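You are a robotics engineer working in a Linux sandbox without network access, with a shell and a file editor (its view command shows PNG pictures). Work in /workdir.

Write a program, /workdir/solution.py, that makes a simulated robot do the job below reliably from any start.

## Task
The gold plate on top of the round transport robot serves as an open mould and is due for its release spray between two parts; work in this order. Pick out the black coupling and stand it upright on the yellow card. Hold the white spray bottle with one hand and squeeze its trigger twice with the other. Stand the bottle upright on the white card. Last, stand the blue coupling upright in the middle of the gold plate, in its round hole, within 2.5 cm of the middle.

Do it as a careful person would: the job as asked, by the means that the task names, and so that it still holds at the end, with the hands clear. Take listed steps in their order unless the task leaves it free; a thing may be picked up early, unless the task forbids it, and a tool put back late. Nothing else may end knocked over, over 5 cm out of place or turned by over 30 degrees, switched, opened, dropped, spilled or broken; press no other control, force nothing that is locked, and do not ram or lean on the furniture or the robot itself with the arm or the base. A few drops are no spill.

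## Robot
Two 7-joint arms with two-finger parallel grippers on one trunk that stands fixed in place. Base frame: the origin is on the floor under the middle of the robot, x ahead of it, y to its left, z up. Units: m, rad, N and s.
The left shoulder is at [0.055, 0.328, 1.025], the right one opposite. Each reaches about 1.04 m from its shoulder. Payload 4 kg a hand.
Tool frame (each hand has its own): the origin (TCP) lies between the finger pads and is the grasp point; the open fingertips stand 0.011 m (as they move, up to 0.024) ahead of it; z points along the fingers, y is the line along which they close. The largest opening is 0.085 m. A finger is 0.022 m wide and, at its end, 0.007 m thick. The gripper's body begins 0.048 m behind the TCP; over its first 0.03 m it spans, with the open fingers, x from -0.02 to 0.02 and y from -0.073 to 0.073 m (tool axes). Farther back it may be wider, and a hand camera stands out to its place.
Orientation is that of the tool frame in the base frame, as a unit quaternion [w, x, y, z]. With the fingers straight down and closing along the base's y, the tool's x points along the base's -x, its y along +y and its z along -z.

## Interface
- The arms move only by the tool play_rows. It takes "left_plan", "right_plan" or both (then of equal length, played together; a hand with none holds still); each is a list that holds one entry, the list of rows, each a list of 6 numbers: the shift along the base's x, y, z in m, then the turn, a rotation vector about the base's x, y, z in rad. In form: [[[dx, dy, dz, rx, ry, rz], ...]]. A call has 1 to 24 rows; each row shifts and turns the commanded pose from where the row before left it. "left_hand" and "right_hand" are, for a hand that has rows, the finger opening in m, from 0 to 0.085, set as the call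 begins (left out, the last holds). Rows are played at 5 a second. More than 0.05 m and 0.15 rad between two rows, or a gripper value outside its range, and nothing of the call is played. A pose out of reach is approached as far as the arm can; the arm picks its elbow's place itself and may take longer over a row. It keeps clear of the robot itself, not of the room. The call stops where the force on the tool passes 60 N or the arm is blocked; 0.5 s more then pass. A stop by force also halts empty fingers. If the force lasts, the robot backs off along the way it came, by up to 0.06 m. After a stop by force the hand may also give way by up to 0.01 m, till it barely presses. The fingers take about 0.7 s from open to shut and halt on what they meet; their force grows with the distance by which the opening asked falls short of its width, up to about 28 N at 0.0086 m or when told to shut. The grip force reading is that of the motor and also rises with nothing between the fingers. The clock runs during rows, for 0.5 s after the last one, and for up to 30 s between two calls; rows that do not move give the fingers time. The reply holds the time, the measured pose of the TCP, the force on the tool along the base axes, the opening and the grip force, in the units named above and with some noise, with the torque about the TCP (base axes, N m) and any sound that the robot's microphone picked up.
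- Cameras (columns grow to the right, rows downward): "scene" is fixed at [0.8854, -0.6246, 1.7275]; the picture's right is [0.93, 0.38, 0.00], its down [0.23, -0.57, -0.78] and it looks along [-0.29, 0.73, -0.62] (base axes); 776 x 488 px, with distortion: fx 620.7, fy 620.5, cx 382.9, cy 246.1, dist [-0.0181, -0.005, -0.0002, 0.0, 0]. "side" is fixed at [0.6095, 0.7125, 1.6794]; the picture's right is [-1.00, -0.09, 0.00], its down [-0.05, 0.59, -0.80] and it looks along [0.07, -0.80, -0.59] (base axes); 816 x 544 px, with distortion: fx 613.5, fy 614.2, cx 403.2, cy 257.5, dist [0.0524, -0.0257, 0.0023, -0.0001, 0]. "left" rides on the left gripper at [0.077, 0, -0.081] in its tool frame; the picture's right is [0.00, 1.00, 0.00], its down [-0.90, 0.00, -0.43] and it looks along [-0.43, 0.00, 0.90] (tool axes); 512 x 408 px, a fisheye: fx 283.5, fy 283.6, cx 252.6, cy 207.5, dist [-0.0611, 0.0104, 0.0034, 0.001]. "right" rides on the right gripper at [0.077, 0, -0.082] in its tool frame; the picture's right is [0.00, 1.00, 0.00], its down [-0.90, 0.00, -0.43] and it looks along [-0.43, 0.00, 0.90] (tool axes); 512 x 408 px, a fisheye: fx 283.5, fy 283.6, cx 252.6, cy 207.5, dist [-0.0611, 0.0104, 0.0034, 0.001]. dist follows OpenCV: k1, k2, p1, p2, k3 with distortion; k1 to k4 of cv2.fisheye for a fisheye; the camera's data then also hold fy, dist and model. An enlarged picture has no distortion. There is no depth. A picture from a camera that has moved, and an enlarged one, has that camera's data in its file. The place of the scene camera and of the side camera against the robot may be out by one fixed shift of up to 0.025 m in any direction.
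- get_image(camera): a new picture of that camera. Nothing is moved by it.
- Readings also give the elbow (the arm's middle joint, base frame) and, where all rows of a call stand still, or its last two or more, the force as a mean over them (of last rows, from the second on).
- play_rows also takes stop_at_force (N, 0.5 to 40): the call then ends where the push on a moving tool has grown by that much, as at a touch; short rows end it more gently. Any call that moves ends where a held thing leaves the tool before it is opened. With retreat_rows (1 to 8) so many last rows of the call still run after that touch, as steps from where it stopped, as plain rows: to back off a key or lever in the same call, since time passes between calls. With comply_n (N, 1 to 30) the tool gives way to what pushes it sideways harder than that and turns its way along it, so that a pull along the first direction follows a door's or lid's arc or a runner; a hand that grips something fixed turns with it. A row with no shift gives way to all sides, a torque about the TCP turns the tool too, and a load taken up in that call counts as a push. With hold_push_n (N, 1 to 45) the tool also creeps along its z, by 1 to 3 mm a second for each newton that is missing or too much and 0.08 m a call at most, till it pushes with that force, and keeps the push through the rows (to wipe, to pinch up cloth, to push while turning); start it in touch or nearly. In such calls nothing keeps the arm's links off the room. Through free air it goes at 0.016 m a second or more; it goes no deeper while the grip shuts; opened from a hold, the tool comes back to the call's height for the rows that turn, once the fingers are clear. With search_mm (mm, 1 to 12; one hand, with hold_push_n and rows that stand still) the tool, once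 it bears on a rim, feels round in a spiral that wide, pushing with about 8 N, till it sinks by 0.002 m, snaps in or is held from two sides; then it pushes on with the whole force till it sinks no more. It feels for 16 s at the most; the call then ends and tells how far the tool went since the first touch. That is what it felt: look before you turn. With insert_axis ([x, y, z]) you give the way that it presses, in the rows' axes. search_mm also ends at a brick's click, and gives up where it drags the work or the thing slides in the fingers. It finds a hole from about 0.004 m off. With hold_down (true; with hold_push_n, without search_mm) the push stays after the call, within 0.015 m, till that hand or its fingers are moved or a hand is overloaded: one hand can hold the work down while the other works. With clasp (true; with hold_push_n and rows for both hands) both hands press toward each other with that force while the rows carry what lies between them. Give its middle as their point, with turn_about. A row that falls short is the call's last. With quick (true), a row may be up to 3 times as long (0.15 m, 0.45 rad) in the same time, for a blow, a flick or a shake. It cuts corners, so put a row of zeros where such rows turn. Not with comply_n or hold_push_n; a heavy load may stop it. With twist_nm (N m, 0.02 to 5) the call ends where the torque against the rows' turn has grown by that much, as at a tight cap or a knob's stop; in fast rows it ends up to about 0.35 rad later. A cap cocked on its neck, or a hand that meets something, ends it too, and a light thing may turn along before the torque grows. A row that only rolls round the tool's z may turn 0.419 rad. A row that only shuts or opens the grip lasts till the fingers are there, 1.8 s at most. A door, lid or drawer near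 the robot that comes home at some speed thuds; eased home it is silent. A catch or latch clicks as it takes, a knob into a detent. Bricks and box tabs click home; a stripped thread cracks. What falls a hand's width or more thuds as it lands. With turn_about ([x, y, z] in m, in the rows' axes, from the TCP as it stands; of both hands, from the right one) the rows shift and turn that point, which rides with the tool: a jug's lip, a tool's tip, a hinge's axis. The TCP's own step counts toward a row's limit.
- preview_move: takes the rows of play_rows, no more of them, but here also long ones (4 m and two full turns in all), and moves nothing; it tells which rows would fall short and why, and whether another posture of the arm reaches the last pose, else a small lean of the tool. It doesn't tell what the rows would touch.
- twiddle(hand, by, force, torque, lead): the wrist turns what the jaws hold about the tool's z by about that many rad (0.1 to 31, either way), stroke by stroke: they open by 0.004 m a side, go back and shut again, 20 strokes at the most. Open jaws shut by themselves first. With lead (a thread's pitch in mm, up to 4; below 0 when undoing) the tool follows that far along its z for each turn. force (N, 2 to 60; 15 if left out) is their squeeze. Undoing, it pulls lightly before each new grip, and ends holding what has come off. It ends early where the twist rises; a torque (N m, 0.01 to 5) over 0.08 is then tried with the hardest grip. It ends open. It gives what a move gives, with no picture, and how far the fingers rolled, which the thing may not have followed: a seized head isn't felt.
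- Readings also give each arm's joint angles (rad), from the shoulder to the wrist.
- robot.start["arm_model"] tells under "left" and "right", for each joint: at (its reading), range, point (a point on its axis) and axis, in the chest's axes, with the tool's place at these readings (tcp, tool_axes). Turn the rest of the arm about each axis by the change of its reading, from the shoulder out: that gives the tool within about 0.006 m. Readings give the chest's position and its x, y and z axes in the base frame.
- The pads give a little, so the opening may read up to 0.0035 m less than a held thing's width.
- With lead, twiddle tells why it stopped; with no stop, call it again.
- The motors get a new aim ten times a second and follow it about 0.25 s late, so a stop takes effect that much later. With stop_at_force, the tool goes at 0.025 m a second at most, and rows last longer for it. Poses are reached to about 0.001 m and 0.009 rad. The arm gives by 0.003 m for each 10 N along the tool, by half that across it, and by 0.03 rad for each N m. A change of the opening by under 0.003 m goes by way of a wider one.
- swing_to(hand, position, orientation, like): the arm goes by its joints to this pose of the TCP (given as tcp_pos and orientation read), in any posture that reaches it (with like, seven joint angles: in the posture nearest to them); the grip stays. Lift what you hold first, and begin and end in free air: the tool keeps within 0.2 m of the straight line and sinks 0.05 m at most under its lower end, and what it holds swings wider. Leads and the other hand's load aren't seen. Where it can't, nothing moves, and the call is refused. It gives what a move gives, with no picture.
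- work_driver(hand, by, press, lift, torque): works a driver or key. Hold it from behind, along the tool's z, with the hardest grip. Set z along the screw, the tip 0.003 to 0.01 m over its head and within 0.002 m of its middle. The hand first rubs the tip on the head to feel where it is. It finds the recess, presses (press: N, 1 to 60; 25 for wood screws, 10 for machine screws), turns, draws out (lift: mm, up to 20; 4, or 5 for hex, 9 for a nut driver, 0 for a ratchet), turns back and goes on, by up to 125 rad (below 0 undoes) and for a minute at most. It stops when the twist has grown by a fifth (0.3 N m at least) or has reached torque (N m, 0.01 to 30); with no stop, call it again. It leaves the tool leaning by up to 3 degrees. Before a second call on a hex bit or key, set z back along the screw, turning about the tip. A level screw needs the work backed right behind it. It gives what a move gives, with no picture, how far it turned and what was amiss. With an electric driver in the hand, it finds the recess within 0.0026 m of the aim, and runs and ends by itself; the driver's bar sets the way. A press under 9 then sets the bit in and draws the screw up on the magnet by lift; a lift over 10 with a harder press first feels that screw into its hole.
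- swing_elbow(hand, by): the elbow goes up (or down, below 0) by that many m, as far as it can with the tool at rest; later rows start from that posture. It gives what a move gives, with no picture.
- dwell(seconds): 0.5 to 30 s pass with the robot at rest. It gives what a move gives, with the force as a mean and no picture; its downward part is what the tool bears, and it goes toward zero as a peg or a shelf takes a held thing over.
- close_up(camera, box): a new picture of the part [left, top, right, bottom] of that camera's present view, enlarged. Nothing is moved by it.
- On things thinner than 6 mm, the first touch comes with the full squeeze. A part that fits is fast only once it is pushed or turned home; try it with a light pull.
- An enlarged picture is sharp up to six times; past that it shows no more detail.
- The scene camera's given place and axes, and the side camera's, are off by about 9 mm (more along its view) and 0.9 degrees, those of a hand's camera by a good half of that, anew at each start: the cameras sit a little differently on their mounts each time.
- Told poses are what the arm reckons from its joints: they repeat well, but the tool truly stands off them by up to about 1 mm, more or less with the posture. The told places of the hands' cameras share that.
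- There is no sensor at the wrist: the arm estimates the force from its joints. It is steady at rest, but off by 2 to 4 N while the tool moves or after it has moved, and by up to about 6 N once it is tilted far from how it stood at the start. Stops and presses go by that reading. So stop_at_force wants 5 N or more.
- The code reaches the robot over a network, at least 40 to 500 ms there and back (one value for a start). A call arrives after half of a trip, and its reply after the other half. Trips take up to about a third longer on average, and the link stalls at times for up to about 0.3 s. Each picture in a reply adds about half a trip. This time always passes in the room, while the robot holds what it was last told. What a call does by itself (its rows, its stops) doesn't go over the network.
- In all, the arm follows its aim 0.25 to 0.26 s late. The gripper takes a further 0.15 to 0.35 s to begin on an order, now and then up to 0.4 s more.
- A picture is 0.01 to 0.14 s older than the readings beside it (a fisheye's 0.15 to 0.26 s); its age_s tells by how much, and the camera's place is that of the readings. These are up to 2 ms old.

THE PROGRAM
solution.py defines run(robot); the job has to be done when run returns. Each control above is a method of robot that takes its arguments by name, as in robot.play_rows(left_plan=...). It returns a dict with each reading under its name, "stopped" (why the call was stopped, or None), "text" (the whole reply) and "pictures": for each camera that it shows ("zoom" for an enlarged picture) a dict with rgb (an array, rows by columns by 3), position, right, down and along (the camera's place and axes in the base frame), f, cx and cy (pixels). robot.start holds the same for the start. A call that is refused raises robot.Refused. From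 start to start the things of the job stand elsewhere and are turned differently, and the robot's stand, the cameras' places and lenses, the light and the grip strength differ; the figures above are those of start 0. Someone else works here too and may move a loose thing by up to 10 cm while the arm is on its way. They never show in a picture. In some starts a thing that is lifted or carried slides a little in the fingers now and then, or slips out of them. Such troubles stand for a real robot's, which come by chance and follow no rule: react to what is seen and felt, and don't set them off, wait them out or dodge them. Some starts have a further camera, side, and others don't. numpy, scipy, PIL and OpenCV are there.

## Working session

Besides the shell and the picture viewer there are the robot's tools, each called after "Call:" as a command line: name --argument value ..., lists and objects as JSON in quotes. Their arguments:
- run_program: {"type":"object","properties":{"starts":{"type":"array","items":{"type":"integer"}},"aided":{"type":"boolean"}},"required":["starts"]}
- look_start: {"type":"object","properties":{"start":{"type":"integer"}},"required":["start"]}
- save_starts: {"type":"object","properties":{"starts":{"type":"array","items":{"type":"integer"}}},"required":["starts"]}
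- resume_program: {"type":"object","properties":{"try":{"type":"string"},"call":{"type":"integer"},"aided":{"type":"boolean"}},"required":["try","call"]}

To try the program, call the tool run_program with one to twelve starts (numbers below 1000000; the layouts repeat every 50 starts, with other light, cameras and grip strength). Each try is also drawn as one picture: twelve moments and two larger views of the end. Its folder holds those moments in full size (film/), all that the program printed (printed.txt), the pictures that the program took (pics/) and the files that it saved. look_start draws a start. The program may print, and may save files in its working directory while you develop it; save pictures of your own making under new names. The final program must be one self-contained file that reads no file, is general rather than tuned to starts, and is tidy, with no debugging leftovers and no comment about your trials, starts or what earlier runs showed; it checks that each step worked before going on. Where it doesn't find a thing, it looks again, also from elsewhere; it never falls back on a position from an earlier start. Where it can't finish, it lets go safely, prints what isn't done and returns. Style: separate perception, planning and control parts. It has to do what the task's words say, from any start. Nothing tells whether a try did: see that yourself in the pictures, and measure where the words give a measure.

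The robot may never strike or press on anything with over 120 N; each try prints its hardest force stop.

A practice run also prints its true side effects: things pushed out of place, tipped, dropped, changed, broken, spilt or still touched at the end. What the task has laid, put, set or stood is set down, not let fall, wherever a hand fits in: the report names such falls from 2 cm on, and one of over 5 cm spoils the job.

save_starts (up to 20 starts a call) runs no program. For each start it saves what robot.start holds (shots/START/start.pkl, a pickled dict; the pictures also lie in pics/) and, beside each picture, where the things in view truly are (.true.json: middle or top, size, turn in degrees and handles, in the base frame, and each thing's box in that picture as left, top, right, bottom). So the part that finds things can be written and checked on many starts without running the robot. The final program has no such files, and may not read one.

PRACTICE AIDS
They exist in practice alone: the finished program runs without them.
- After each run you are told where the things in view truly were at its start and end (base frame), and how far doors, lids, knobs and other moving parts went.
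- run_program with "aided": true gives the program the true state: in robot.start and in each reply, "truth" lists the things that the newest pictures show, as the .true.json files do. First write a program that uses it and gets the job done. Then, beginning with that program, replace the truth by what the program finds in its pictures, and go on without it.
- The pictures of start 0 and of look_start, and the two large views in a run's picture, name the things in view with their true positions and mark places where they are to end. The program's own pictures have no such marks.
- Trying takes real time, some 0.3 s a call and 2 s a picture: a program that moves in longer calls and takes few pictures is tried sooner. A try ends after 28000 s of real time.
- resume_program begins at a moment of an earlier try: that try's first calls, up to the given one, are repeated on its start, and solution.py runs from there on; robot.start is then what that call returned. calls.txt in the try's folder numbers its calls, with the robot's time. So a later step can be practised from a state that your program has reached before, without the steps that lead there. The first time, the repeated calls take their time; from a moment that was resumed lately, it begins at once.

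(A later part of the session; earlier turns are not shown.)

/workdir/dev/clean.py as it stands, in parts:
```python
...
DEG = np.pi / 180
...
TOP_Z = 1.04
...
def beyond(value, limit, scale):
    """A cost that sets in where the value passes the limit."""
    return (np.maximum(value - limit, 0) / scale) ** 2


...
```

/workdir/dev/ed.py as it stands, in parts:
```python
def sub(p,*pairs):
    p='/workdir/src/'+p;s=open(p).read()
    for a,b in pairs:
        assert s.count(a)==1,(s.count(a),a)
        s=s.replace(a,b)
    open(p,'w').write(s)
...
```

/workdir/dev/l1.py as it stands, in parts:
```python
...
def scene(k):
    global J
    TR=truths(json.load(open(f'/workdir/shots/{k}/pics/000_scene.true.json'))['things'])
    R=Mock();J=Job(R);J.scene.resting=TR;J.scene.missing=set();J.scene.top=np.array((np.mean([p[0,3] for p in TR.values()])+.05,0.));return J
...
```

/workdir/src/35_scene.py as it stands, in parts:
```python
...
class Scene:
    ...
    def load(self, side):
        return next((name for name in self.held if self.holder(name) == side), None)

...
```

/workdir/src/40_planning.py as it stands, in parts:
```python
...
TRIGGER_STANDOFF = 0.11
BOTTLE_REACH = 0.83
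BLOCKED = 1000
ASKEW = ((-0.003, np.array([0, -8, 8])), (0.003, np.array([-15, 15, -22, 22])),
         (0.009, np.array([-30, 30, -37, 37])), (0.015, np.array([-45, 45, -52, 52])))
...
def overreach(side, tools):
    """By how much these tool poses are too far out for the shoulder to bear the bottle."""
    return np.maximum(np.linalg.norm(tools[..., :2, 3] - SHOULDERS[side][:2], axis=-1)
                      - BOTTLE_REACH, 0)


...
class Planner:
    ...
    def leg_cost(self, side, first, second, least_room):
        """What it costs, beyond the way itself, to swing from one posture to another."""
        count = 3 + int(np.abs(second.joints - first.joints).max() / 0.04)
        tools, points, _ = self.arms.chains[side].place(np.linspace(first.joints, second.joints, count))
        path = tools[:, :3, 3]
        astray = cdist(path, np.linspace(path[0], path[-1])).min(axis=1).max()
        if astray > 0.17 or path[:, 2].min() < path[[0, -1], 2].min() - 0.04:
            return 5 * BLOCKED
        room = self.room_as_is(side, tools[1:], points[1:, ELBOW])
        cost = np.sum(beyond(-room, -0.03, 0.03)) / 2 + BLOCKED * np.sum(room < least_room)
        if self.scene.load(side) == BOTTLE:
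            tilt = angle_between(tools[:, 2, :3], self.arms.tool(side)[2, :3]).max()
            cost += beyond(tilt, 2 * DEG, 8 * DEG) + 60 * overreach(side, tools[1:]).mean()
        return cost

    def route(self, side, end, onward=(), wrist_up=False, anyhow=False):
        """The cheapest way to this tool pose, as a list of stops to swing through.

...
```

```bash
cd /workdir && cat src/50_control.py && cat src/35_scene.py
```

```text
# ======================================================================================
# Control
# ======================================================================================

Pace = namedtuple("Pace", "step swing")
BRISK, STEADY, GENTLE, CREEPING = (Pace(0.04, 0.12), Pace(0.02, 0.08), Pace(0.012, 0.05),
                                   Pace(0.003, 0.02))


def row_between(first, second):
    return np.r_[second[:3, 3] - first[:3, 3], turn_between(first, second)].tolist()


class Arms:
    """The arms and grippers, with their latest readings."""

    MOST_ROWS = 24

    def __init__(self, robot):
        self.robot = robot
        self.reading = robot.start
        self.chains = {side: Chain(robot.start["arm_model"][side], robot.start["chest position"])
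                       for side in SIDES}
        self.clicks = 0

    def tool(self, side):
        w, x, y, z = self.reading[side + "_orientation"]
        return rigid(self.reading[side + "_tcp_pos"], Rotation.from_quat([x, y, z, w]).as_rotvec())

    def joints(self, side):
        return np.array(self.reading[side + "_joint angles"])

    def gap(self, side):
        return self.reading[side + "_finger_gap"]

    def force(self, side):
        return np.array(self.reading[side + "_force"])

    def is_gripping(self, side):
        """Whether the shut fingers press on something of the size of a coupling or the bottle's neck."""
        return 0.015 < self.gap(side) < 0.06 and self.reading[side + "_gripper_force"] > 5

    def balls(self, side, coarse=False):
        """Balls that fill the whole arm as it stands."""
        tool, elbow = self.tool(side), np.array(self.reading[side + "_elbow"])
        hand = hand_balls(round(self.gap(side), 3))
        if coarse:
            hand = np.vstack([hand[hand[:, 3] > 0.015], (0, 0, -0.025, 0.035 + self.gap(side) / 2)])
        return np.vstack([placed_balls(tool, hand), link_balls(SHOULDERS[side], elbow),
                          link_balls(elbow, backed(tool, WRIST_LENGTH)[:3, 3])])

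    def call(self, control, **arguments):
        try:
            self.reading = control(**arguments)
        except self.robot.Refused as refusal:
            raise Refusal(f"a move was refused: {refusal}") from refusal
        self.clicks += "click" in self.reading["text"].partition("heard")[2]

    def wait(self, seconds):
        self.call(self.robot.dwell, seconds=seconds)

    def grip(self, side, opening):
        self.call(self.robot.play_rows, **{side + "_plan": [[[0.0] * 6]], side + "_hand": opening})

    def move(self, side, target, pace, **options):
        """Go straight toward the target; the result tells whether the move ran to its end."""
        poses = [self.tool(side), *line(self.tool(side), target, *pace)]
        rows = [row_between(first, second) for first, second in zip(poses, poses[1:])]
        for first in range(0, len(rows), self.MOST_ROWS):
            self.call(self.robot.play_rows, **{side + "_plan": [rows[first:first + self.MOST_ROWS]]},
                      **options)
            if self.reading["stopped"]:
                return False
        return True

    def go(self, side, target, pace, **options):
        """Go straight to the target, and make sure of being there."""
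        for distance, angle in ((0.003, 2 * DEG), (0.008, 4 * DEG)):
            if not self.move(side, target, pace, **options):
                raise Setback(f"the {side} arm was stopped: {self.reading['stopped']}")
            if close_to(self.tool(side), target, distance, angle):
                return
        raise Setback(f"the {side} arm fell short")

    def swing(self, side, target, joints, splits=5):
        """Go to the target by turning the joints evenly to these angles.

        A way that the robot refuses is taken in halves, and a short one by rows.
        """
        if splits == 0 or np.abs(joints - self.joints(side)).max() < 0.12:
            self.go(side, target, GENTLE)
            return
        x, y, z, w = Rotation.from_matrix(target[:3, :3]).as_quat().tolist()
        try:
            self.call(self.robot.swing_to, hand=side, position=target[:3, 3].tolist(),
                      orientation=[w, x, y, z], like=joints.tolist())
        except Refusal:
            midway = (self.joints(side) + joints) / 2
            self.swing(side, self.chains[side].place(midway[None])[0][0], midway, splits - 1)
            self.swing(side, target, joints, splits - 1)
        if self.reading["stopped"] or not close_to(self.tool(side), target, 0.008, 4 * DEG):
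            raise Setback(f"the {side} arm did not arrive: {self.reading['stopped']}")

    def sink(self, side, height):
        """Go down to this height, unless the tool is lower already."""
        tool = self.tool(side)
        if tool[2, 3] > height + 0.0005:
            self.move(side, raised(tool, height - tool[2, 3]), CREEPING)

    def lower(self, side, target, depth):
        """Lower a held thing toward the target pose of the tool, and by up to this depth beyond,
        and feel for its support.

        The result is the height over the target at which it came to bear.
        """
        for _ in range(3):
            before = self.tool(side)[2, 3]
            free = self.move(side, raised(target, -depth), CREEPING, stop_at_force=6)
            height = self.tool(side)[2, 3]
            if free or height < target[2, 3] + 0.003 or before - height < 0.003:
                break
        return height - target[2, 3]
class Eyes:
    """The two hand cameras."""

    GRIPPER_BOX = [80, 235, 430, 408]
    WIDE_BOX = [96, 20, 416, 290]

    def __init__(self, robot, arms):
        self.robot, self.arms = robot, arms
        self.corrections = {}

    def picture(self, side, box):
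        try:
            return self.robot.close_up(camera=side, box=box)["pictures"]["zoom"]
        except self.robot.Refused as refusal:
            raise Setback(f"no picture: {refusal}") from refusal

    def calibrate(self, side):
        """Find how the camera sits on its hand, unless that is known; the gripper must be open."""
        if side not in self.corrections and self.arms.gap(side) > FULL_OPENING - 0.001:
            picture = self.picture(side, self.GRIPPER_BOX)
            told = CAMERA_MOUNT.copy()
            told[:3, 3] = apply(invert(self.arms.tool(side)), picture["position"])
            mount = fit_mount(picture, told)
            if mount is not None:
                self.corrections[side] = invert(told) @ mount

    def view(self, side, box):
        picture = self.picture(side, box)
        pose = picture_pose(picture) @ self.corrections.get(side, np.eye(4))
        return View(side, picture, pose, np.vstack([self.arms.balls(arm) for arm in SIDES]))

    def box_round(self, side, centre, radius):
        """The part of the camera's own picture that shows this ball, or None."""
        lens = self.robot.start["pictures"][side]
        size = np.array(lens["rgb"].shape[1::-1])
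        local = apply(invert(self.arms.tool(side) @ CAMERA_MOUNT), centre)
        off_axis, way = np.arctan2(np.hypot(*local[:2]), local[2]), bearing(local)
        out = lens["f"] * off_axis * (1 + lens["dist"][0] * off_axis ** 2)
        pixel = out * np.array([np.cos(way), np.sin(way)]) + (lens["cx"], lens["cy"])
        if off_axis > 1 or (pixel < 10).any() or (pixel > size - 10).any():
            return None
        half = np.clip(lens["f"] * radius / np.linalg.norm(local), 43, 170)
        middle = np.clip(pixel, half, size - half)
        return np.r_[middle - half, middle + half].astype(int).tolist()

    def views(self, wide_sides, centre=None, radius=0.1):
        """Wide views from these hands, and enlarged ones of a ball from all that can see it."""
        boxes = [(side, self.WIDE_BOX) for side in wide_sides]
        if centre is not None:
            boxes += [(side, self.box_round(side, centre, radius)) for side in SIDES]
        return [self.view(side, box) for side, box in boxes if box is not None]


class Scene:
    """Where the things are. A missing thing keeps the pose at which it was last seen."""

    LEAST_SEEN = {BOTTLE: 2e-4, PLATE: 20e-4, BLUE: 1.5e-4, BLACK: 1.5e-4, YELLOW: 8e-4, WHITE: 8e-4}
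    CLEAR, GOOD, PLAUSIBLE = 0.55, 0.4, -0.1

    def __init__(self, arms):
        self.arms = arms
        self.top = None
        self.greys = {}
        self.resting = {}
        self.held = {}
        self.missing = set(SHAPES)

    def holder(self, name):
        return self.held[name][0] if name in self.held else None

    def load(self, side):
        return next((name for name in self.held if self.holder(name) == side), None)

    def poses(self):
        carried = {name: self.arms.tool(side) @ in_hand for name, (side, in_hand) in self.held.items()}
        return {**self.resting, **carried}

    def take(self, side, name, pose):
        """Note that the pads have closed on the thing at this pose, which centres it between them."""
        del self.resting[name]
        tool = self.arms.tool(side)
        in_hand = invert(tool) @ pose
        pinched = (0, 0, apply(invert(pose), tool[:3, 3])[2])
        self.held[name] = side, nudged(in_hand, (0, -apply(in_hand, pinched)[1], 0))

    def let_slide(self, name, distance):
        side, in_hand = self.held[name]
        tool = self.arms.tool(side)
        self.held[name] = side, invert(tool) @ raised(tool @ in_hand, -distance)

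    def leave(self, name, pose):
        del self.held[name]
        self.resting[name] = pose

    def lose(self, name):
        self.leave(name, rigid(self.floor(self.poses()[name][None, :2, 3])[0]))
        self.missing.add(name)

    def floor(self, places):
        """The places (x, y), each with the height of what a coupling would stand on there."""
        points = np.c_[places, np.full(len(places), TOP_Z)]
        if PLATE in self.resting:
            local = apply(invert(self.resting[PLATE]), points) + (0, 0, PLATE_HEIGHT / 2)
            on_plate = np.any([part.distance(local) < 0 for part in SHAPES[PLATE].parts], axis=0)
            in_hole = np.linalg.norm(local[:, :2], axis=1) < HOLE_RADIUS - 0.008
            points[:, 2] += np.where(in_hole, HOLE_FLOOR, on_plate * PLATE_HEIGHT)
        return points

    def free_space(self, name, pose, others):
        """The distance of the thing, at this pose, from the nearest of the others."""
        balls = placed_balls(pose, SHAPES[name].balls)
        return min((SHAPES[other].distance(self.resting[other], balls).min()
                    for other in others if other != name and other in self.resting), default=1)

    def attend(self, views, name):
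        """Blank out in the views whatever could hide the thing or be taken for it."""
        poses = self.poses()
        solids = [] if name == BOTTLE else [other for other in poses if other not in self.missing
                                            and other != name and other not in CARDS]
        bodies, gold = [], []
        for other in solids:
            for part in SHAPES[other].parts:
                is_backdrop = name in COUPLINGS and part.colour == SHAPES[PLATE].key
                (gold if is_backdrop else bodies).append(apply(poses[other], part.points))
        between_pads = name in self.held and name != BLACK
        for view in views:
            view.prepare(bodies, gold, self.arms.tool(self.holder(name))[:3, 3] if between_pads else None)

    def update(self, views):
        """Bring all poses up to date with these views."""
        if self.top is None:
            self.top = find_top(views)
            if self.top is None:
                return
        for view in views:
            self.greys[view.side] = view.balance(self.top, self.greys.get(view.side))
        for name in SHAPES:
            self.attend(views, name)
            if name not in self.held:
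                self.track_resting(name, views)
            elif any(view.side == self.holder(name) for view in views):
                self.track_held(name, views, SHAPES[name])

    def track_held(self, name, views, shape):
        side, in_hand = self.held[name]
        tool = self.arms.tool(side)
        before, after = judge(shape, tool @ in_hand, views), refine_held(shape, views, tool, in_hand)
        clearly = name == BOTTLE or after.agreement > before.agreement + 0.11
        if clearly and after.agreement > self.PLAUSIBLE and after.score > before.score + 0.02 * after.seen:
            self.held[name] = side, invert(tool) @ after.pose

    def track_resting(self, name, views):
        shape, matches = SHAPES[name], []
        places = disc_grid(self.top, TOP_RADIUS - 0.015, 0.01)
        known_card = name in CARDS and name not in self.missing
        if name not in self.missing:
            before = judge(shape, self.resting[name], views)
            if before.seen < self.LEAST_SEEN[name] or known_card and self.is_taken(name):
                return
            after = refine_resting(shape, views, before.pose)
            matches.append(after if after.score > before.score + 0.02 * before.seen else before)
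        if known_card:
            places = places[np.linalg.norm(places - self.resting[name][:2, 3], axis=1) < 0.13]
        if not matches or matches[0].agreement < self.GOOD:
            if name in COUPLINGS:
                found = search(shape, views, self.floor(places))
                if found.agreement < self.GOOD:
                    found = best_of([found, search(shape, views, self.floor(places), LYING)])
            else:
                found = search(shape, views, np.c_[places, np.full(len(places), TOP_Z)])
            if not matches or found.score > matches[0].score + 0.1 * found.seen:
                matches.append(refine_resting(shape, views, found.pose))
        match = matches[-1]
        if known_card:
            # A card in shadow looks like the top, so only a clear sight of it counts.
            if match.agreement > self.CLEAR and match.seen > 2.5 * self.LEAST_SEEN[name]:
                self.resting[name] = match.pose
        elif match.agreement > self.PLAUSIBLE and match.seen > self.LEAST_SEEN[name] / 2:
            self.resting[name] = match.pose
            self.missing.discard(name)
        else:
            self.missing.add(name)

    def is_taken(self, card):
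        """Whether the bottle stands on the card, where it hides and shades most of it."""
        return BOTTLE in self.resting and close_to(self.resting[BOTTLE], self.resting[card], 0.06, np.inf)

    def examine(self, name, views):
        """Tell from enlarged views whether a resting coupling stands, lies or leans.

        Several poses may look alike from one side, so the less usual ones have to match better.
        """
        shape = SHAPES[name]
        self.attend(views, name)
        slanted = search_slanted(shape, views, apply(self.resting[name], shape.centre))
        middle = apply(slanted.pose, shape.centre)
        standing = search(shape, views, self.floor(disc_grid(middle, 0.025, 0.005)))
        options = [(refine_resting(shape, views, standing.pose), 0)]
        if lean(slanted.pose) > 15 * DEG:
            flat = best_of(refine_resting(shape, views, rigid((*middle[:2], TOP_Z), (0, 0, heading)) @ LYING)
                           for heading in bearing(slanted.pose[:3, 2]) + np.array([0, np.pi]))
            if self.has_room(name, flat.pose):
                options.append((flat, 0.02))
            if PLATE in self.resting and close_to(rigid(middle), self.resting[PLATE], 0.07, np.inf):
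                options.append((search_leaning(shape, views, self.resting[PLATE][:3, 3]), 0.05))
            if self.free_space(name, slanted.pose, (PLATE, BOTTLE)) < 0.006:
                options.append((slanted, 0.12))
        best, _ = max(options, key=lambda option: option[0].score - option[1] * slanted.seen)
        self.resting[name] = best.pose

    def has_room(self, name, pose):
        return self.free_space(name, pose, [PLATE]) > -0.005

    def trigger_angle(self, views):
        """How far the held bottle's trigger is pulled; the bottle's pose is updated as well."""
        for view in views:
            view.balance(self.top, self.greys[view.side])
        self.attend(views, BOTTLE)
        self.track_held(BOTTLE, views, BOTTLE_BUT_TRIGGER)
        return trigger_angle(views, self.poses()[BOTTLE])

    def seat(self, support):
        """The pose of a thing that stands in the middle of this card, or in the plate's hole."""
        return raised(self.resting[support], HOLE_FLOOR if support == PLATE else CARD_THICKNESS)

    def stands_on(self, name, support):
        if name in self.held or {name, support} & self.missing:
            return False
        local = invert(self.seat(support)) @ self.resting[name]
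        if support == PLATE:
            inside = np.hypot(*local[:2, 3]) < 0.018
        else:
            inside = (np.abs(local[:2, 3]) < (0.038, 0.018)).all()
        return inside and abs(local[2, 3]) < 0.01 and lean(local) < 10 * DEG
```

```bash
cd /workdir && cat src/10_geometry.py && cat dev/spy.py dev/build.py dev/slip.py
```

```text
"""Change the part in an open mould, with release spray in between.

The black coupling goes from the gold plate to the yellow card. One hand then aims the spray
bottle at the plate while the other squeezes its trigger twice, the bottle goes to the white
card, and the blue coupling goes into the plate's hole.

Parts: geometry, models, perception, planning, control, job.
Poses are 4 x 4 matrices in the base frame; lengths are in m unless marked as mm.
"""
from collections import namedtuple
from contextlib import suppress
from functools import lru_cache
from itertools import product

import cv2
import numpy as np
from scipy.ndimage import map_coordinates
from scipy.optimize import least_squares, minimize
from scipy.sparse.csgraph import dijkstra
from scipy.spatial import ConvexHull
from scipy.spatial.distance import cdist
from scipy.spatial.transform import Rotation

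DEG = np.pi / 180
SIDES = ("left", "right")
OTHER = {"left": "right", "right": "left"}
LEFTWARD = {"left": 1, "right": -1}


class Setback(Exception):
    """A step did not go as planned; the scene has to be looked at afresh."""


class Refusal(Setback):
    """The robot refused a call, and nothing moved."""


# ======================================================================================
# Geometry
# ======================================================================================

def rigid(position=(0, 0, 0), turn=(0, 0, 0)):
    """The pose with this position and this rotation vector."""
    pose = np.eye(4)
    pose[:3, :3] = cv2.Rodrigues(np.array(turn, float))[0]
    pose[:3, 3] = position
    return pose


def invert(pose):
    return np.linalg.inv(pose)


def apply(pose, points):
    return np.asarray(points) @ pose[:3, :3].T + pose[:3, 3]


def turn_between(first, second):
    """The rotation vector, in base axes, that takes the first pose's axes to the second's."""
    return Rotation.from_matrix(second[:3, :3] @ first[:3, :3].T).as_rotvec()


def separation(first, second):
    """The distance and the angle between two poses."""
    return (np.linalg.norm(second[:3, 3] - first[:3, 3]),
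            np.linalg.norm(turn_between(first, second)))


def close_to(first, second, distance, angle):
    return bool(np.all(np.less(separation(first, second), (distance, angle))))


def nudged(pose, shift=(0, 0, 0), turn=(0, 0, 0)):
    """The pose shifted, and turned about its own origin, in base axes."""
    result = rigid(turn=turn) @ pose
    result[:3, 3] = pose[:3, 3] + shift
    return result


def raised(pose, height):
    return rigid((0, 0, height)) @ pose


def backed(tool, distance):
    return tool @ rigid((0, 0, -distance))


def line(first, second, step, swing):
    """Poses on the straight way from the first to the second, the first left out."""
    shift, turn = second[:3, 3] - first[:3, 3], turn_between(first, second)
    count = int(np.ceil(max(np.linalg.norm(shift) / step, np.linalg.norm(turn) / swing, 1e-6)))
    return [nudged(first, shift * k / count, turn * k / count) for k in range(1, count + 1)]


def tool_pose(point, heading, dip):
    """A tool at the point that closes level, its camera on top, pointing down by the dip."""
    level = np.array([[0, 0, 1, 0], [0, -1, 0, 0], [1, 0, 0, 0], [0, 0, 0, 1.0]])
    return rigid(point, (0, 0, heading)) @ rigid(turn=(0, dip, 0)) @ level


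def bearing(vector):
    return np.arctan2(vector[1], vector[0])


def angle_between(first, second):
    """The angle between two vectors, or between the rows of two arrays."""
    return np.arctan2(np.linalg.norm(np.cross(first, second), axis=-1),
                      np.sum(first * second, axis=-1))


def lean(pose):
    """The angle between a pose's z axis and the vertical."""
    return np.arccos(np.clip(pose[2, 2], -1, 1))


def disc_grid(centre, radius, step):
    ticks = np.arange(-int(radius / step), int(radius / step) + 1) * step
    grid = np.array(list(product(ticks, ticks)))
    return grid[np.linalg.norm(grid, axis=1) <= radius] + centre[:2]


# ---- development add-on ----
import pickle as _pk, time as _tm, traceback as _tb
_L=open('log.txt','w');_S=dict(truth=None,job=None,n=0,looks=[])
def _log(*a): print(f"[{_S['job'].arms.reading['time']:6.1f}]",*a,file=_L,flush=True)
def _tp(t):
    y=t['yaw']*DEG;p=rigid([*t['centre'][:2],t['foot_top_z'][0]],(0,0,y))
    return p@rigid((.0096,0,0)) if t['name']=='large tool plate' else p
def _bp(t,g):
    v=np.subtract(g['pivot'],t['centre']);R=Rotation.align_vectors([g['axis'],v/np.linalg.norm(v)],[(0,1,0),np.array([.039,0,.113])/np.hypot(.039,.113)])[0]
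    q=rigid(turn=R.as_rotvec());q[:3,3]=g['pivot']-apply(q,TRIGGER_PIVOT);return q
def _gr(G):
    z=G[:3,2];return f"[h{bearing(z)/DEG:.0f} d{24+1e3*(G[:2,3]@z[:2]):.0f} z{G[2,3]*1e3:.0f} dip{-np.arcsin(z[2])/DEG:.0f} roll{np.arcsin(G[2,1])/DEG:.0f}]"
def _err(name,pose):
    T=_S['truth']
    if not T: return ''
    key={PLATE:'large tool plate',YELLOW:'index card',WHITE:'index card'}.get(name,name)
    c=[t for t in T if t['name']==key]
    if not c: return ''
    t=min(c,key=lambda t:np.linalg.norm(np.array(t['centre'])-pose[:3,3]))
    if name in COUPLINGS:
        e=(apply(pose,(0,0,.0275))-t['centre'])*1e3;return f"e{e[0]:+.0f},{e[1]:+.0f},{e[2]:+.0f} lean{lean(pose)/DEG:.0f}/{t['tilt']}"
    if name==BOTTLE:
        g=[t for t in T if t['name']=='spray bottle trigger']
        if not g: return ''
        q=_bp(t,g[0]);D=invert(q)@pose;e=(apply(D,(0,0,.193))-(0,0,.193))*1e3;r=turn_between(np.eye(4),D)/DEG
        out=f"e{e[0]:+.0f},{e[1]:+.0f},{e[2]:+.0f} r{r[0]:+.0f},{r[1]:+.0f},{r[2]:+.0f} lean{lean(pose)/DEG:.0f}/{t['tilt']} trig{g[0]['now']}"
        side=_S['job'].scene.holder(BOTTLE)
        if side: out+=' true '+_gr(invert(q)@_S['job'].arms.tool(side))+' est '+_gr(invert(pose)@_S['job'].arms.tool(side))
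        return out
    q=_tp(t);e=(pose-q)[:3,3]*1e3;per=SHAPES[name].period;a=(bearing(pose[:3,0])-bearing(q[:3,0])+per/2)%per-per/2
    return f"e{e[0]:+.0f},{e[1]:+.0f},{a/DEG:+.0f}"
def _pic(s,side,box):
    r=s.robot.close_up(camera=side,box=box);_S['n']+=1
    if r.get('truth'): _S['truth']=list({t['name']+str(np.round(t['centre'],2) if 'card' in t['name'] else ''):t for t in (_S['truth'] or [])+r['truth']}.values())
    p=r['pictures']['zoom'];p['n']=_S['n'];return p
Eyes.picture=_pic
def _wrap(cls,name,before=None,after=None):
    f=getattr(cls,name)
    def g(*a,**k):
        if before: before(*a,**k)
        t=_tm.process_time()
        try: r=f(*a,**k)
        except Setback as e:
            if not getattr(e,'_l',0): e._l=1;_log('!! SETBACK in',name,e)
            raise
        if after: after(r,_tm.process_time()-t,*a,**k)
        return r
    setattr(cls,name,g)
def _keep(kind):
    def k(s,*a):
        views=a[-1];_S['looks'].append(dict(kind=kind,arg=a[0] if len(a)>1 else None,views=[(v.side,{k:x for k,x in v.picture.items() if k!='rgb'},v.pose,v.arms) for v in views],resting=dict(s.resting),held=dict(s.held),missing=set(s.missing),top=s.top,greys=dict(s.greys),reading={k:v for k,v in s.arms.reading.items() if k.startswith(('left_','right_'))},truth=_S['truth']))
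    return k
def _upd(r,dt,s,views):
    _log(f"look#{len(_S['looks'])-1} pics{[v.picture['n'] for v in views]} {dt:.1f}s missing{sorted(s.missing)}")
    for n,p in s.poses().items():
        s.attend(views,n);m=judge(SHAPES[n],p,views);print(f"      {n:15s}{'H' if n in s.held else ' '} {p[:3,3].round(3)} a{m.agreement:.2f} seen{m.seen*1e4:.0f} {_err(n,p)}",file=_L,flush=True)
    _S['truth']=None
_wrap(Scene,'update',_keep('update'),_upd)
_wrap(Scene,'examine',_keep('examine'),lambda r,dt,s,n,v:_log(f"examine {n} {s.resting[n][:3,3].round(3)} axis{s.resting[n][:3,2].round(2)} {dt:.1f}s"))
def _trg(r,dt,s,v):
    _log(f"trigger {r/DEG:.0f} pics{[x.picture['n'] for x in v]} clicks{s.arms.clicks} {_err(BOTTLE,s.poses()[BOTTLE])} F{s.arms.force(OTHER[s.holder(BOTTLE)])@s.poses()[BOTTLE][:3,0]:.1f}");_S['truth']=None
_wrap(Scene,'trigger_angle',_keep('trigger'),_trg)
def _d(st):
    if not st: return '-'
    z=st.tool[:3,2];return f"{st.hold.side} {st.tool[:3,3].round(3)} h{bearing(z)/DEG:.0f} dip{-np.arcsin(z[2])/DEG:.0f} x{st.tool[2,0]:.1f} grip{(st.hold.grip[:3,3]*1e3).round(0)} c{st.cost:.1f}"
_wrap(Planner,'pick',None,lambda r,dt,s,n,p:_log('pick',n,_d(r[0]),'| park',_d(r[1]),f'{dt:.1f}s'))
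_wrap(Planner,'route',None,lambda r,dt,s,side,end,**k:_log('route',side,[p.tool[:3,3].round(2).tolist() for p in r],f'{dt:.1f}s'))
def _rd(side):
    a=_S['job'].arms;return f"{a.tool(side)[:3,3].round(3)} gap{a.gap(side)} f{a.reading[side+'_gripper_force']} F{a.reading[side+'_force']} q{np.round(a.reading[side+'_joint angles'],1)} {'stop:'+str(a.reading['stopped']) if a.reading['stopped'] else ''} {a.reading['text'].partition('heard')[2][:30]}"
_wrap(Arms,'grip',None,lambda r,dt,s,side,o:_log('grip',side,o,_rd(side)))
_wrap(Arms,'go',None,lambda r,dt,s,side,t,p,**k:_log('  at',side,_rd(side)))
_wrap(Arms,'sink',None,lambda r,dt,s,side,h:_log('  sink',_rd(side)))
_wrap(Arms,'lower',None,lambda r,dt,s,side,t,d:_log(f'lower {r*1e3:.1f}',_rd(side)))
_wrap(Arms,'swing',None,lambda r,dt,s,side,t,j,n=5:_log('  sw' if n==5 else '  sw-split',side,_rd(side),'dq%.2f'%np.abs(s.joints(side)-j).max()))
_wrap(Eyes,'calibrate',None,lambda r,dt,s,side:dt>.05 and _log('calibrate',side,side in s.corrections))
for _n in ('grasp','set_down','fetch','place','spray','locate','recover','check_loads','squeeze','put_aside'): _wrap(Job,_n)
def run(robot):
    job=_S['job']=Job(robot);t=_tm.process_time()
    try: undone=job.work()
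    except Exception: _log(_tb.format_exc());raise
    finally: _pk.dump(_S['looks'],open('looks.pkl','wb'))
    print('undone',undone,'regrasps',job.regrasps,'clicks',job.arms.clicks,'pics',_S['n'],f'cpu{_tm.process_time()-t:.0f}')
import glob,sys
parts=[open(f).read().strip('\n') for f in sorted(glob.glob('/workdir/src/*.py'))]
src='\n\n\n'.join(parts)+'\n'
open('/workdir/dev/clean.py','w').write(src)
for extra in sys.argv[1:]: src+='\n\n'+open('/workdir/dev/'+extra+'.py').read()
open('/workdir/solution.py','w').write(src)
compile(src,'solution.py','exec');print(len(src.splitlines()),'lines')
import sys,re,glob,os
for d in sys.argv[1:]:
  for dd in sorted(glob.glob(f'/workdir/runs/{d}*')):
    L=open(dd+'/log.txt').read().split('\n')
    for i,l in enumerate(L):
        if 'SETBACK' in l and ('slipped' in l or 'left the tool' in l):
            j=max(k for k in range(i) if ' pick ' in L[k]);pick=L[j]
            g=[re.sub(r' F\[.*','',x) for x in L[j:i] if re.search(r'grip \w+ 0.0 | at | sw ',x)]
            k=next(n for n,x in enumerate(g) if 'grip' in x)
            ex=[x for x in L[i:] if 'examine' in x][:1]
            print(os.path.basename(dd),re.sub(r' +',' ',pick)[:150]);print('     ',re.sub(r' +',' ',' | '.join(g[k:]))[:330]);print('     ',l[:40],re.sub(r' +',' ',ex[0]) if ex else '')
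```

```bash
cd /workdir && cat src/20_models.py src/25_kinematics.py
```

```text
# ======================================================================================
# Models: the shapes of the things, of the transport robot's top and of the gripper
# ======================================================================================

TOP_Z = 1.04
TOP_RADIUS = 0.35
CARD_THICKNESS = 0.0015
PLATE_HEIGHT = 0.028
HOLE_FLOOR = 0.008
HOLE_RADIUS = 0.028
NOZZLE = np.array([0.059, 0, 0.2595])
TRIGGER_PIVOT = np.array([0.036, 0, 0.248])
BOTTLE_HEAD = np.array([0.008, 0, 0.22])

BLACK, BLUE = "black coupling", "blue coupling"
YELLOW, WHITE = "yellow card", "white card"
PLATE, BOTTLE = "gold plate", "spray bottle"
COUPLINGS, CARDS = (BLACK, BLUE), (YELLOW, WHITE)
LYING = rigid((-0.0275, 0, 0.0145), (0, 90 * DEG, 0))

COLOURS = ("any", "orange", "label", "plastic", "yellow", "white", "gold", "steel", "blue",
           "black", "dark")

Decal = namedtuple("Decal", "colour points normal")


def oval(a, z, b=None, at=(0, 0), power=2.0, count=16):
    """Points round a level oval with the half axes a and b."""
    angles = np.arange(count) * 2 * np.pi / count
    unit = np.c_[np.cos(angles), np.sin(angles)]
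    unit = np.sign(unit) * np.abs(unit) ** (2 / power)
    return np.c_[unit * (a, b or a) + at, np.full(count, z)]


def lathe(*levels, at=(0, 0), count=16):
    """A round body from (radius, height) pairs."""
    return np.vstack([oval(radius, z, at=at, count=count) for radius, z in levels])


def block(xs, ys, zs, turn=0.0):
    return apply(rigid(turn=(0, 0, turn)), list(product(xs, ys, zs)))


def slab(outline, half_width):
    """A flat body from its outline in x and z."""
    return np.array([(x, y, z) for x, z in outline for y in (-half_width, half_width)])


class Part:
    """A convex piece of a thing, given in mm, with what is printed on it."""

    def __init__(self, colour, points, decals=()):
        self.colour = COLOURS.index(colour)
        self.points = np.asarray(points) / 1000
        self.centre = self.points.mean(axis=0)
        self.radius = np.linalg.norm(self.points - self.centre, axis=1).max()
        self.planes = np.unique(ConvexHull(self.points).equations.round(5), axis=0)
        self.decals = [Decal(COLOURS.index(name), np.asarray(outline) / 1000, np.asarray(normal))
                       for name, outline, normal in decals]

    def distance(self, points):
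        """A lower bound of each point's distance from the part; below zero inside it."""
        return (points @ self.planes[:, :3].T + self.planes[:, 3]).max(axis=1)


class Shape:
    """A thing: its parts, its key colour, points (mm) that show this colour, and the turn about
    its z axis after which it looks the same (0 for a round one)."""

    def __init__(self, parts, key, probes, period=2 * np.pi):
        self.parts = parts
        self.key = COLOURS.index(key)
        self.probes = np.asarray(probes) / 1000
        self.period = period
        self.points = np.vstack([part.points for part in parts])
        low, high = self.points.min(axis=0), self.points.max(axis=0)
        self.centre = (low + high) / 2
        self.radius = np.linalg.norm(self.points - self.centre, axis=1).max()
        inner = self.centre + 0.018 * np.array(list(product(range(-7, 8), repeat=3)))
        depth = -np.min([part.distance(inner) for part in parts], axis=0)
        self.balls = np.vstack([np.c_[self.points, np.zeros(len(self.points))],
                                np.c_[inner, depth][depth > 0.005]])

    def far_to_near(self, eye):
        if self.period == 0:
            return sorted(self.parts, key=lambda part: -abs(part.centre[2] - eye[2]))
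        return sorted(self.parts, key=lambda part: -cdist(part.points, eye[None]).min())

    def distance(self, pose, balls, ample=0.06):
        """Each ball's distance from the thing at this pose, counted up to what is ample."""
        centres = apply(invert(pose), balls[:, :3])
        near = np.linalg.norm(centres - self.centre, axis=1) - balls[:, 3] < self.radius + ample
        result = np.full(len(balls), ample)
        if near.any():
            distances = np.min([part.distance(centres[near]) for part in self.parts], axis=0)
            result[near] = np.minimum(distances - balls[near, 3], ample)
        return result


def coupling_shape(colour):
    """Origin under the threaded foot, z along the axis."""
    parts = [Part(colour, lathe((10, 0), (10, 9))),
             Part(colour, lathe((14.3, 9), (14.3, 18))),
             Part("any", lathe((12, 18), (12, 25))),
             Part(colour, lathe((14, 25), (15, 37), (15, 49), (12, 55)))]
    probes = [(0, 0, z) for z in (5, 13, 30, 38, 46, 52)]
    return Shape(parts, colour, probes, period=0)


def leaning(heading, slant):
    """The pose, from the plate's origin, of a coupling that leans on the rim of the hole."""
    foot = HOLE_FLOOR + 0.01 * np.sin(slant)
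    out = HOLE_RADIUS - 0.014 / np.cos(slant) - (PLATE_HEIGHT - foot) * np.tan(slant)
    return rigid(turn=(0, 0, heading)) @ rigid((out, 0, foot), (0, slant, 0))


def card_shape(colour):
    probes = list(product((-52, -26, 0, 26, 52), (-28, 0, 28), (1,)))
    return Shape([Part(colour, block((-63.5, 63.5), (-38, 38), (0.5, 1.5)))], colour, probes,
                 period=np.pi)


def plate_shape():
    """Origin under the middle of the hole, x toward the connector block."""
    up = (0, 0, 1)
    parts = [Part("gold", lathe((66, 0), (66, 28), count=24),
                  [("steel", oval(36, 28), up), ("any", oval(28, 28), up)]),
             Part("gold", block((-86, -64), (-26, 26), (0, 28))),
             Part("gold", block((55, 103), (-34, 34), (0, 26))),
             Part("any", block((48, 88), (-29, 29), (26, 61))),
             Part("any", lathe((12, 10), (12, 61), at=(68, -43), count=8)),
             Part("steel", block((-15, 15), (-81, -63), (3, 29)))]
    parts += [Part("any", lathe((5.8, 28), (5.8, 54), (3.8, 61), at=pin, count=12))
              for pin in ((-8.5, 43), (-22, -44))]
    probes = [oval(52, 28, count=12)]
    for angle, inner in ((125 * DEG, 66), (-125 * DEG, 66), (np.pi, 86)):
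        outward = np.array([np.cos(angle), np.sin(angle)])
        parts.append(Part("gold", block((inner, inner + 33), (-15.5, 15.5), (0, 28), angle)))
        parts.append(Part("any", lathe((9, 28), (9, 36), at=outward * (inner + 20), count=8)))
        probes.append(block((inner + 4, inner + 28), (-11, 11), (26,), angle))
    return Shape(parts, "gold", np.vstack(probes))


def bottle_shape():
    """Origin under the neck, z up the axis, x along the nozzle; the trigger's parts come last."""
    def flank(x):
        return 29 * (1 - abs(x / 52) ** 3) ** (1 / 3)

    def label(colour, side, edges, low, high):
        return [(colour, [(x, side * flank(x), z) for x in (a, b) for z in (low, high)],
                 (flank(a) - flank(b), side * (b - a), 0)) for a, b in zip(edges, edges[1:])]

    edges = (-45, -34, -15, 15, 34, 45)
    labels = (label("label", 1, edges, 16, 88) + label("label", -1, edges, 16, 88)
              + label("plastic", -1, (-41.5, -34, -15, 15, 34, 41.5), 18, 77))
    levels = ((48, 26, 0, 3), (52, 29, 6, 3), (52, 29, 92, 3), (47, 27.5, 110, 2.8),
              (39, 25, 127, 2.5), (23, 19, 160, 2.2), (14.5, 14.3, 180, 2))
    body = np.vstack([oval(a, z, b, power=power) for a, b, z, power in levels])
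    parts = [Part("plastic", body, labels),
             Part("plastic", lathe((14, 180), (14, 207))),
             Part("orange", lathe((16.3, 207), (16.3, 227))),
             Part("orange", lathe((10.5, 227), (10.5, 238))),
             Part("plastic", slab([(-19, 238), (10, 239), (45, 250), (45, 267), (41, 270),
                                   (-24, 267)], 11)),
             Part("plastic", slab([(-19, 238), (-24, 267), (-34, 261), (-41, 230), (-36, 226)], 11)),
             Part("orange", block((45, 59), (-8, 8), (251, 268))),
             Part("orange", slab([(33, 245), (41, 247), (47, 220), (40, 220)], 7.5)),
             Part("orange", slab([(40, 220), (47, 220), (44, 200), (38.5, 200)], 7.5))]
    probes = [(52, 0, 259), (55, 0, 262), (39, 0, 236), (43, 0, 220), (42, 0, 205),
              (0, 0, 212), (8, 8, 212), (8, -8, 212), (-8, 8, 212), (-8, -8, 212)]
    return Shape(parts, "orange", probes)


SHAPES = {BOTTLE: bottle_shape(), PLATE: plate_shape(),
          BLUE: coupling_shape("blue"), BLACK: coupling_shape("black"),
          YELLOW: card_shape("yellow"), WHITE: card_shape("white")}
TRIGGER = Shape(SHAPES[BOTTLE].parts[-2:], "orange", [])
BOTTLE_BUT_TRIGGER = Shape(SHAPES[BOTTLE].parts[:-2], "orange", [])


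def pulled(angle):
    """The trigger's pose in the bottle's frame when it is pulled by this angle."""
    return rigid(TRIGGER_PIVOT, (0, angle, 0)) @ rigid(-TRIGGER_PIVOT)


SHOULDERS = {side: np.array([0.055, 0.328 * LEFTWARD[side], 1.025]) for side in SIDES}
TRUNK_RADIUS = 0.09
FULL_OPENING = 0.085
WRIST_LENGTH = 0.31
UPPER_ARM, FOREARM = 0.421, 0.314
LINK_RADIUS = 0.048
CAMERA_MOUNT = rigid((0.077, 0, -0.0815), (0, -25.49 * DEG, 0)) @ rigid(turn=(0, 0, 90 * DEG))


@lru_cache(maxsize=None)
def hand_balls(gap):
    """Balls (x, y, z, radius) in the tool frame that fill the hand and wrist at this opening."""
    half = 500 * gap
    tip = np.sqrt(57 ** 2 - (half - 5) ** 2) - 32
    finger = [(x, half + 3.5, tip - back, 3.6)
              for x in (-7.5, -2.5, 2.5, 7.5) for back in np.linspace(3.5, 34, 6)]
    finger += [(x, half + out, tip - back, radius) for x in (-3, 3)
               for out, back, radius in ((6, 12, 5.5), (7, 20, 6), (9, 29, 7), (11, 37, 8))]
    joint, root = np.array([half + 8, tip - 44]), np.array([13, -80])
    finger += [(x, *(joint + share * (root - joint)), 7)
               for x in (-11, 0, 11) for share in (0, 0.2, 0.4, 0.6)]
    finger += [(x, half * share + out, (tip - 11) * share - back, 11) for x in (-4, 4)
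               for share, out, back in ((1, 19, 42), (0.85, 27, 55), (0.6, 35, 68), (0.3, 38, 82))]
    finger = np.array(finger)
    body = [(x, y, -60, 12) for x in (-8, 8) for y in (-12, 0, 12)]
    body += [(0, y, -82, 25) for y in (-16, 16)] + [(0, 0, -112, 42)]
    body += [(0, 0, -back, 1000 * LINK_RADIUS) for back in range(150, 320, 32)]
    body += [(x, y, z, 17) for y in (-8, 8) for x, z in ((80, -94), (66, -104), (50, -118))]
    body += [(56, y, -168, 22) for y in (-28, 0, 28)]
    return np.vstack([finger, finger * (1, -1, 1, 1), body]) / 1000


def placed_balls(pose, balls):
    return np.c_[apply(pose, balls[:, :3]), balls[:, 3]]


def link_balls(first, second):
    """Balls that fill a link of the arm; given arrays of ends, one set for each pair."""
    centres = np.linspace(first, second, 9, axis=-2)
    return np.concatenate([centres, np.full_like(centres[..., :1], LINK_RADIUS)], axis=-1)


def gripper_edges():
    """Edges of the open gripper in the tool frame: points, directions, and ways to the light side.

    They are the sides of the pads and the rims of the holes in the inner links.
    """
    rows = []
    for first, second, count, light in (((11, 44.05, -24.5), (11, 44.05, 7), 10, (0, 1, 0)),
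                                        ((11, 49.02, -24.5), (11, 49.02, -1), 6, (0, -1, 0)),
                                        ((-11, 42.5, -24.5), (-11, 42.5, 6), 10, (-1, 0, 0)),
                                        ((-6, 42.5, 11), (6, 42.5, 11), 6, (0, 0, 1)),
                                        ((11, 45.5, -26.52), (11, 47.5, -26.52), 3, (0, 0, 1))):
        along = np.subtract(second, first)
        rows += [(point, along / np.linalg.norm(along), light)
                 for point in np.linspace(first, second, count)]
    for hole, angle in product(((16.95, 30.63, -56.82), (16.95, 24.83, -63.62)), range(0, 360, 30)):
        out = np.array([0, np.cos(angle * DEG), np.sin(angle * DEG)])
        rows.append((hole + 1.21 * out, (0, -out[2], out[1]), out))
    rows = np.array(rows, float)
    points, along, light = np.concatenate([rows, rows * (1, -1, 1)]).transpose(1, 0, 2)
    return points / 1000, along, light


# ======================================================================================
# Models: the arms
# ======================================================================================

SWIVELS = np.array([0, -20, 20, -40, 40]) * DEG
JOINT_LIMITS = np.array([2.9, 2.1, 2.9, 2.45, 2.9, 1.95, 2.9])
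ELBOW, WRIST_BEND = 3, 5

Postures = namedtuple("Postures", "joints elbows strains")
Postures.__doc__ = "Arrays with one row for each swivel of the elbow and each way to bend the wrist."


def dot(first, second):
    return np.sum(first * second, axis=-1)


def beyond(value, limit, scale):
    """A cost that sets in where the value passes the limit."""
    return (np.maximum(value - limit, 0) / scale) ** 2


def wrists_of(tools):
    return tools[:, :3, 3] - WRIST_LENGTH * tools[:, :3, 2]


def postures(side, tools):
    """The rough postures that give these tool poses; the strain is inf where one is impossible."""
    shoulder, wrists = SHOULDERS[side], wrists_of(tools)
    reach = np.linalg.norm(wrists - shoulder, axis=1, keepdims=True)
    along = (wrists - shoulder) / reach
    up = (0, 0, 1) - along * along[:, 2:]
    up /= np.linalg.norm(up, axis=1, keepdims=True) + 1e-9
    swivels = SWIVELS[:, None, None]
    outward = np.cos(swivels) * up + np.sin(swivels) * np.cross(along, up)
    opening = np.arccos(np.minimum((reach ** 2 + UPPER_ARM ** 2 - FOREARM ** 2)
                                   / (2 * reach * UPPER_ARM), 1))
    upper = np.cos(opening) * along + np.sin(opening) * outward
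    elbows = shoulder + UPPER_ARM * upper
    fore, hinge = (wrists - elbows) / FOREARM, np.cross(outward, along)

    front = np.cross(hinge, upper)
    forward = -np.copysign(1, front[..., 2])
    twist = np.arctan2(forward * hinge[..., 2], np.abs(front[..., 2]))
    pitch = np.arctan2(forward * np.hypot(front[..., 2], hinge[..., 2]), upper[..., 2])
    level_hinge = np.cos(twist)[..., None] * hinge + np.sin(twist)[..., None] * front
    swing = np.arctan2(level_hinge[..., 0], level_hinge[..., 1])
    x, y, z = tools[:, :3, :3].transpose(2, 0, 1)
    sense = LEFTWARD[side]
    joints = np.concatenate([np.stack([
        sense * swing, pitch, sense * twist, angle_between(upper, fore),
        sense * np.arctan2(bend * dot(z, hinge), bend * dot(z, np.cross(hinge, fore))),
        bend * angle_between(fore, z),
        sense * np.arctan2(-bend * dot(fore, y), bend * dot(fore, x))], axis=-1) for bend in (1, -1)])

    roll, bend, spin = np.abs(joints[..., 4:]).transpose(2, 0, 1)
    wrist_freedom = np.hypot(np.sin(bend), 0.35 * np.cos(roll))
    shoulder_freedom = np.tile(np.hypot(np.sin(pitch), np.cos(twist)), (2, 1))
    strains = (2 * np.tile(SWIVELS, 2)[:, None] ** 2 + beyond(np.abs(reach[:, 0] - 0.5), 0.12, 0.07)
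               + beyond(-wrist_freedom, -0.45, 0.15) + beyond(-shoulder_freedom, -0.45, 0.15)
               + 0.1 * bend ** 2 + beyond(bend, 1.5, 0.3) + beyond(roll, np.pi / 2, 0.7)
               + beyond(spin, 2.1, 0.5))
    strains[(np.abs(joints) > JOINT_LIMITS).any(axis=-1) | (reach[:, 0] > 0.72)] = np.inf
    return Postures(joints, np.concatenate([elbows, elbows]), strains)


def strain(side, *tools):
    """For arrays of tool poses of equal length: at each index, the strain of the best posture
    in which to pass through them."""
    strains = postures(side, np.concatenate(tools)).strains
    return strains.reshape(len(strains), len(tools), -1).max(axis=1).min(axis=0)


class Chain:
    """An arm's exact kinematics, from the robot's own model of it."""

    def __init__(self, model, chest):
        self.rest, self.axes = np.array(model["at"]), np.array(model["axis"])
        self.points = np.add(model["point"], chest)
        self.tool = rigid(np.add(model["tcp"], chest))
        self.tool[:3, :3] = np.transpose(model["tool_axes"])

    def place(self, joints):
        """For rows of joint angles: the tool poses, and the points and axes of the joints."""
        motions, points, axes = np.tile(np.eye(4), (len(joints), 1, 1)), [], []
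        for point, axis, angles in zip(self.points, self.axes, (joints - self.rest).T):
            points.append(motions[:, :3] @ np.r_[point, 1])
            axes.append(motions[:, :3, :3] @ axis)
            turns = np.tile(np.eye(4), (len(joints), 1, 1))
            turns[:, :3, :3] = Rotation.from_rotvec(np.outer(angles, axis)).as_matrix()
            motions = motions @ rigid(point) @ turns @ rigid(-point)
        return motions @ self.tool, np.stack(points, axis=1), np.stack(axes, axis=1)

    def solve(self, tools, joints):
        """Rows of joint angles, near the given ones, that give these tool poses."""
        for _ in range(6):
            reached, points, axes = self.place(joints)
            turns = Rotation.from_matrix(tools[:, :3, :3] @ reached[:, :3, :3].transpose(0, 2, 1))
            errors = np.c_[(tools - reached)[:, :3, 3], turns.as_rotvec()][..., None]
            rates = np.concatenate([np.cross(axes, reached[:, None, :3, 3] - points), axes], axis=2)
            damped = rates.transpose(0, 2, 1) @ rates + 0.001 * np.eye(6)
            joints = joints + (rates @ np.linalg.solve(damped, errors))[..., 0]
        return joints
```

```bash
cd /workdir && cat > dev/e3.py <<'EOF'
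from ed import *
sub('src/40_planning.py',
("""            cost += beyond(tilt, 2 * DEG, 8 * DEG) + 60 * overreach(side, tools[1:]).mean()
        return cost
""","""            cost += beyond(tilt, 2 * DEG, 8 * DEG) + 60 * overreach(side, tools[1:]).mean()
        elif self.scene.load(side):
            cost += beyond(path[1:, 2].max(), CARRYING_HEIGHT, 0.09)
        return cost
"""),
("""BOTTLE_REACH = 0.83
""","""BOTTLE_REACH = 0.83
CARRYING_HEIGHT = TOP_Z + 0.13
"""))
EOF
cat dev/ed.py; PYTHONPATH=dev python3 dev/e3.py && python3 dev/build.py spy && cat dev/mock.py | head -60
```

```text
def sub(p,*pairs):
    p='/workdir/src/'+p;s=open(p).read()
    for a,b in pairs:
        assert s.count(a)==1,(s.count(a),a)
        s=s.replace(a,b)
    open(p,'w').write(s)
def between(p,a,b,new):
    p='/workdir/src/'+p;s=open(p).read();i=s.index(a);j=s.index(b,i) if b else len(s)
    open(p,'w').write(s[:i]+new+s[j:])Traceback (most recent call last):
  File "/workdir/dev/e3.py", line 2, in <module>
    sub('src/40_planning.py',
    ~~~^^^^^^^^^^^^^^^^^^^^^^
    ("""            cost += beyond(tilt, 2 * DEG, 8 * DEG) + 60 * overreach(side, tools[1:]).mean()
    ^^^^^^^^^^^^^^^^^^^^^^^^^^^^^^^^^^^^^^^^^^^^^^^^^^^^^^^^^^^^^^^^^^^^^^^^^^^^^^^^^^^^^^^^^^^^^^^
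    ...<8 lines>...
    CARRYING_HEIGHT = TOP_Z + 0.13
    ^^^^^^^^^^^^^^^^^^^^^^^^^^^^^^
    """))
    ^^^^^
  File "/workdir/dev/ed.py", line 2, in sub
    p='/workdir/src/'+p;s=open(p).read()
                          ~~~~^^^
FileNotFoundError: [Errno 2] No such file or directory: '/workdir/src/src/40_planning.py'
```

```bash
cd /workdir && sed -i "s#'src/40_planning.py'#'40_planning.py'#" dev/e3.py && PYTHONPATH=dev python3 dev/e3.py && python3 dev/build.py spy && timeout 550 python3 dev/mock.py 3 7 2>&1 | tail -8
```

```text
2116 lines
3 8s T163 sw18 sig0.045 lim0.30 tilt4 room16 elb1.29 bla:l5/35(3.9) >l-15/35(0.1) spr:r-24/-0(3.2) aimr73/-0(2.4) miss11 d0.45 b45 >r69/-0(0.7) blu:l-38/35(1.5) >l5/35(2.5)  
7 11s T217 sw29 sig0.056 lim0.26 tilt4 room16 elb1.38 bla:l5/35(3.9) >l8/35(0.2) spr:r53/-0(0.3) >r-5/0(0.1) spr:r53/-0(0.3) aimr73/0(1.9) miss11 d0.45 b45 >r6/0(0.3) blu:l-25/35(1.6) >l5/35(2.5)  
```

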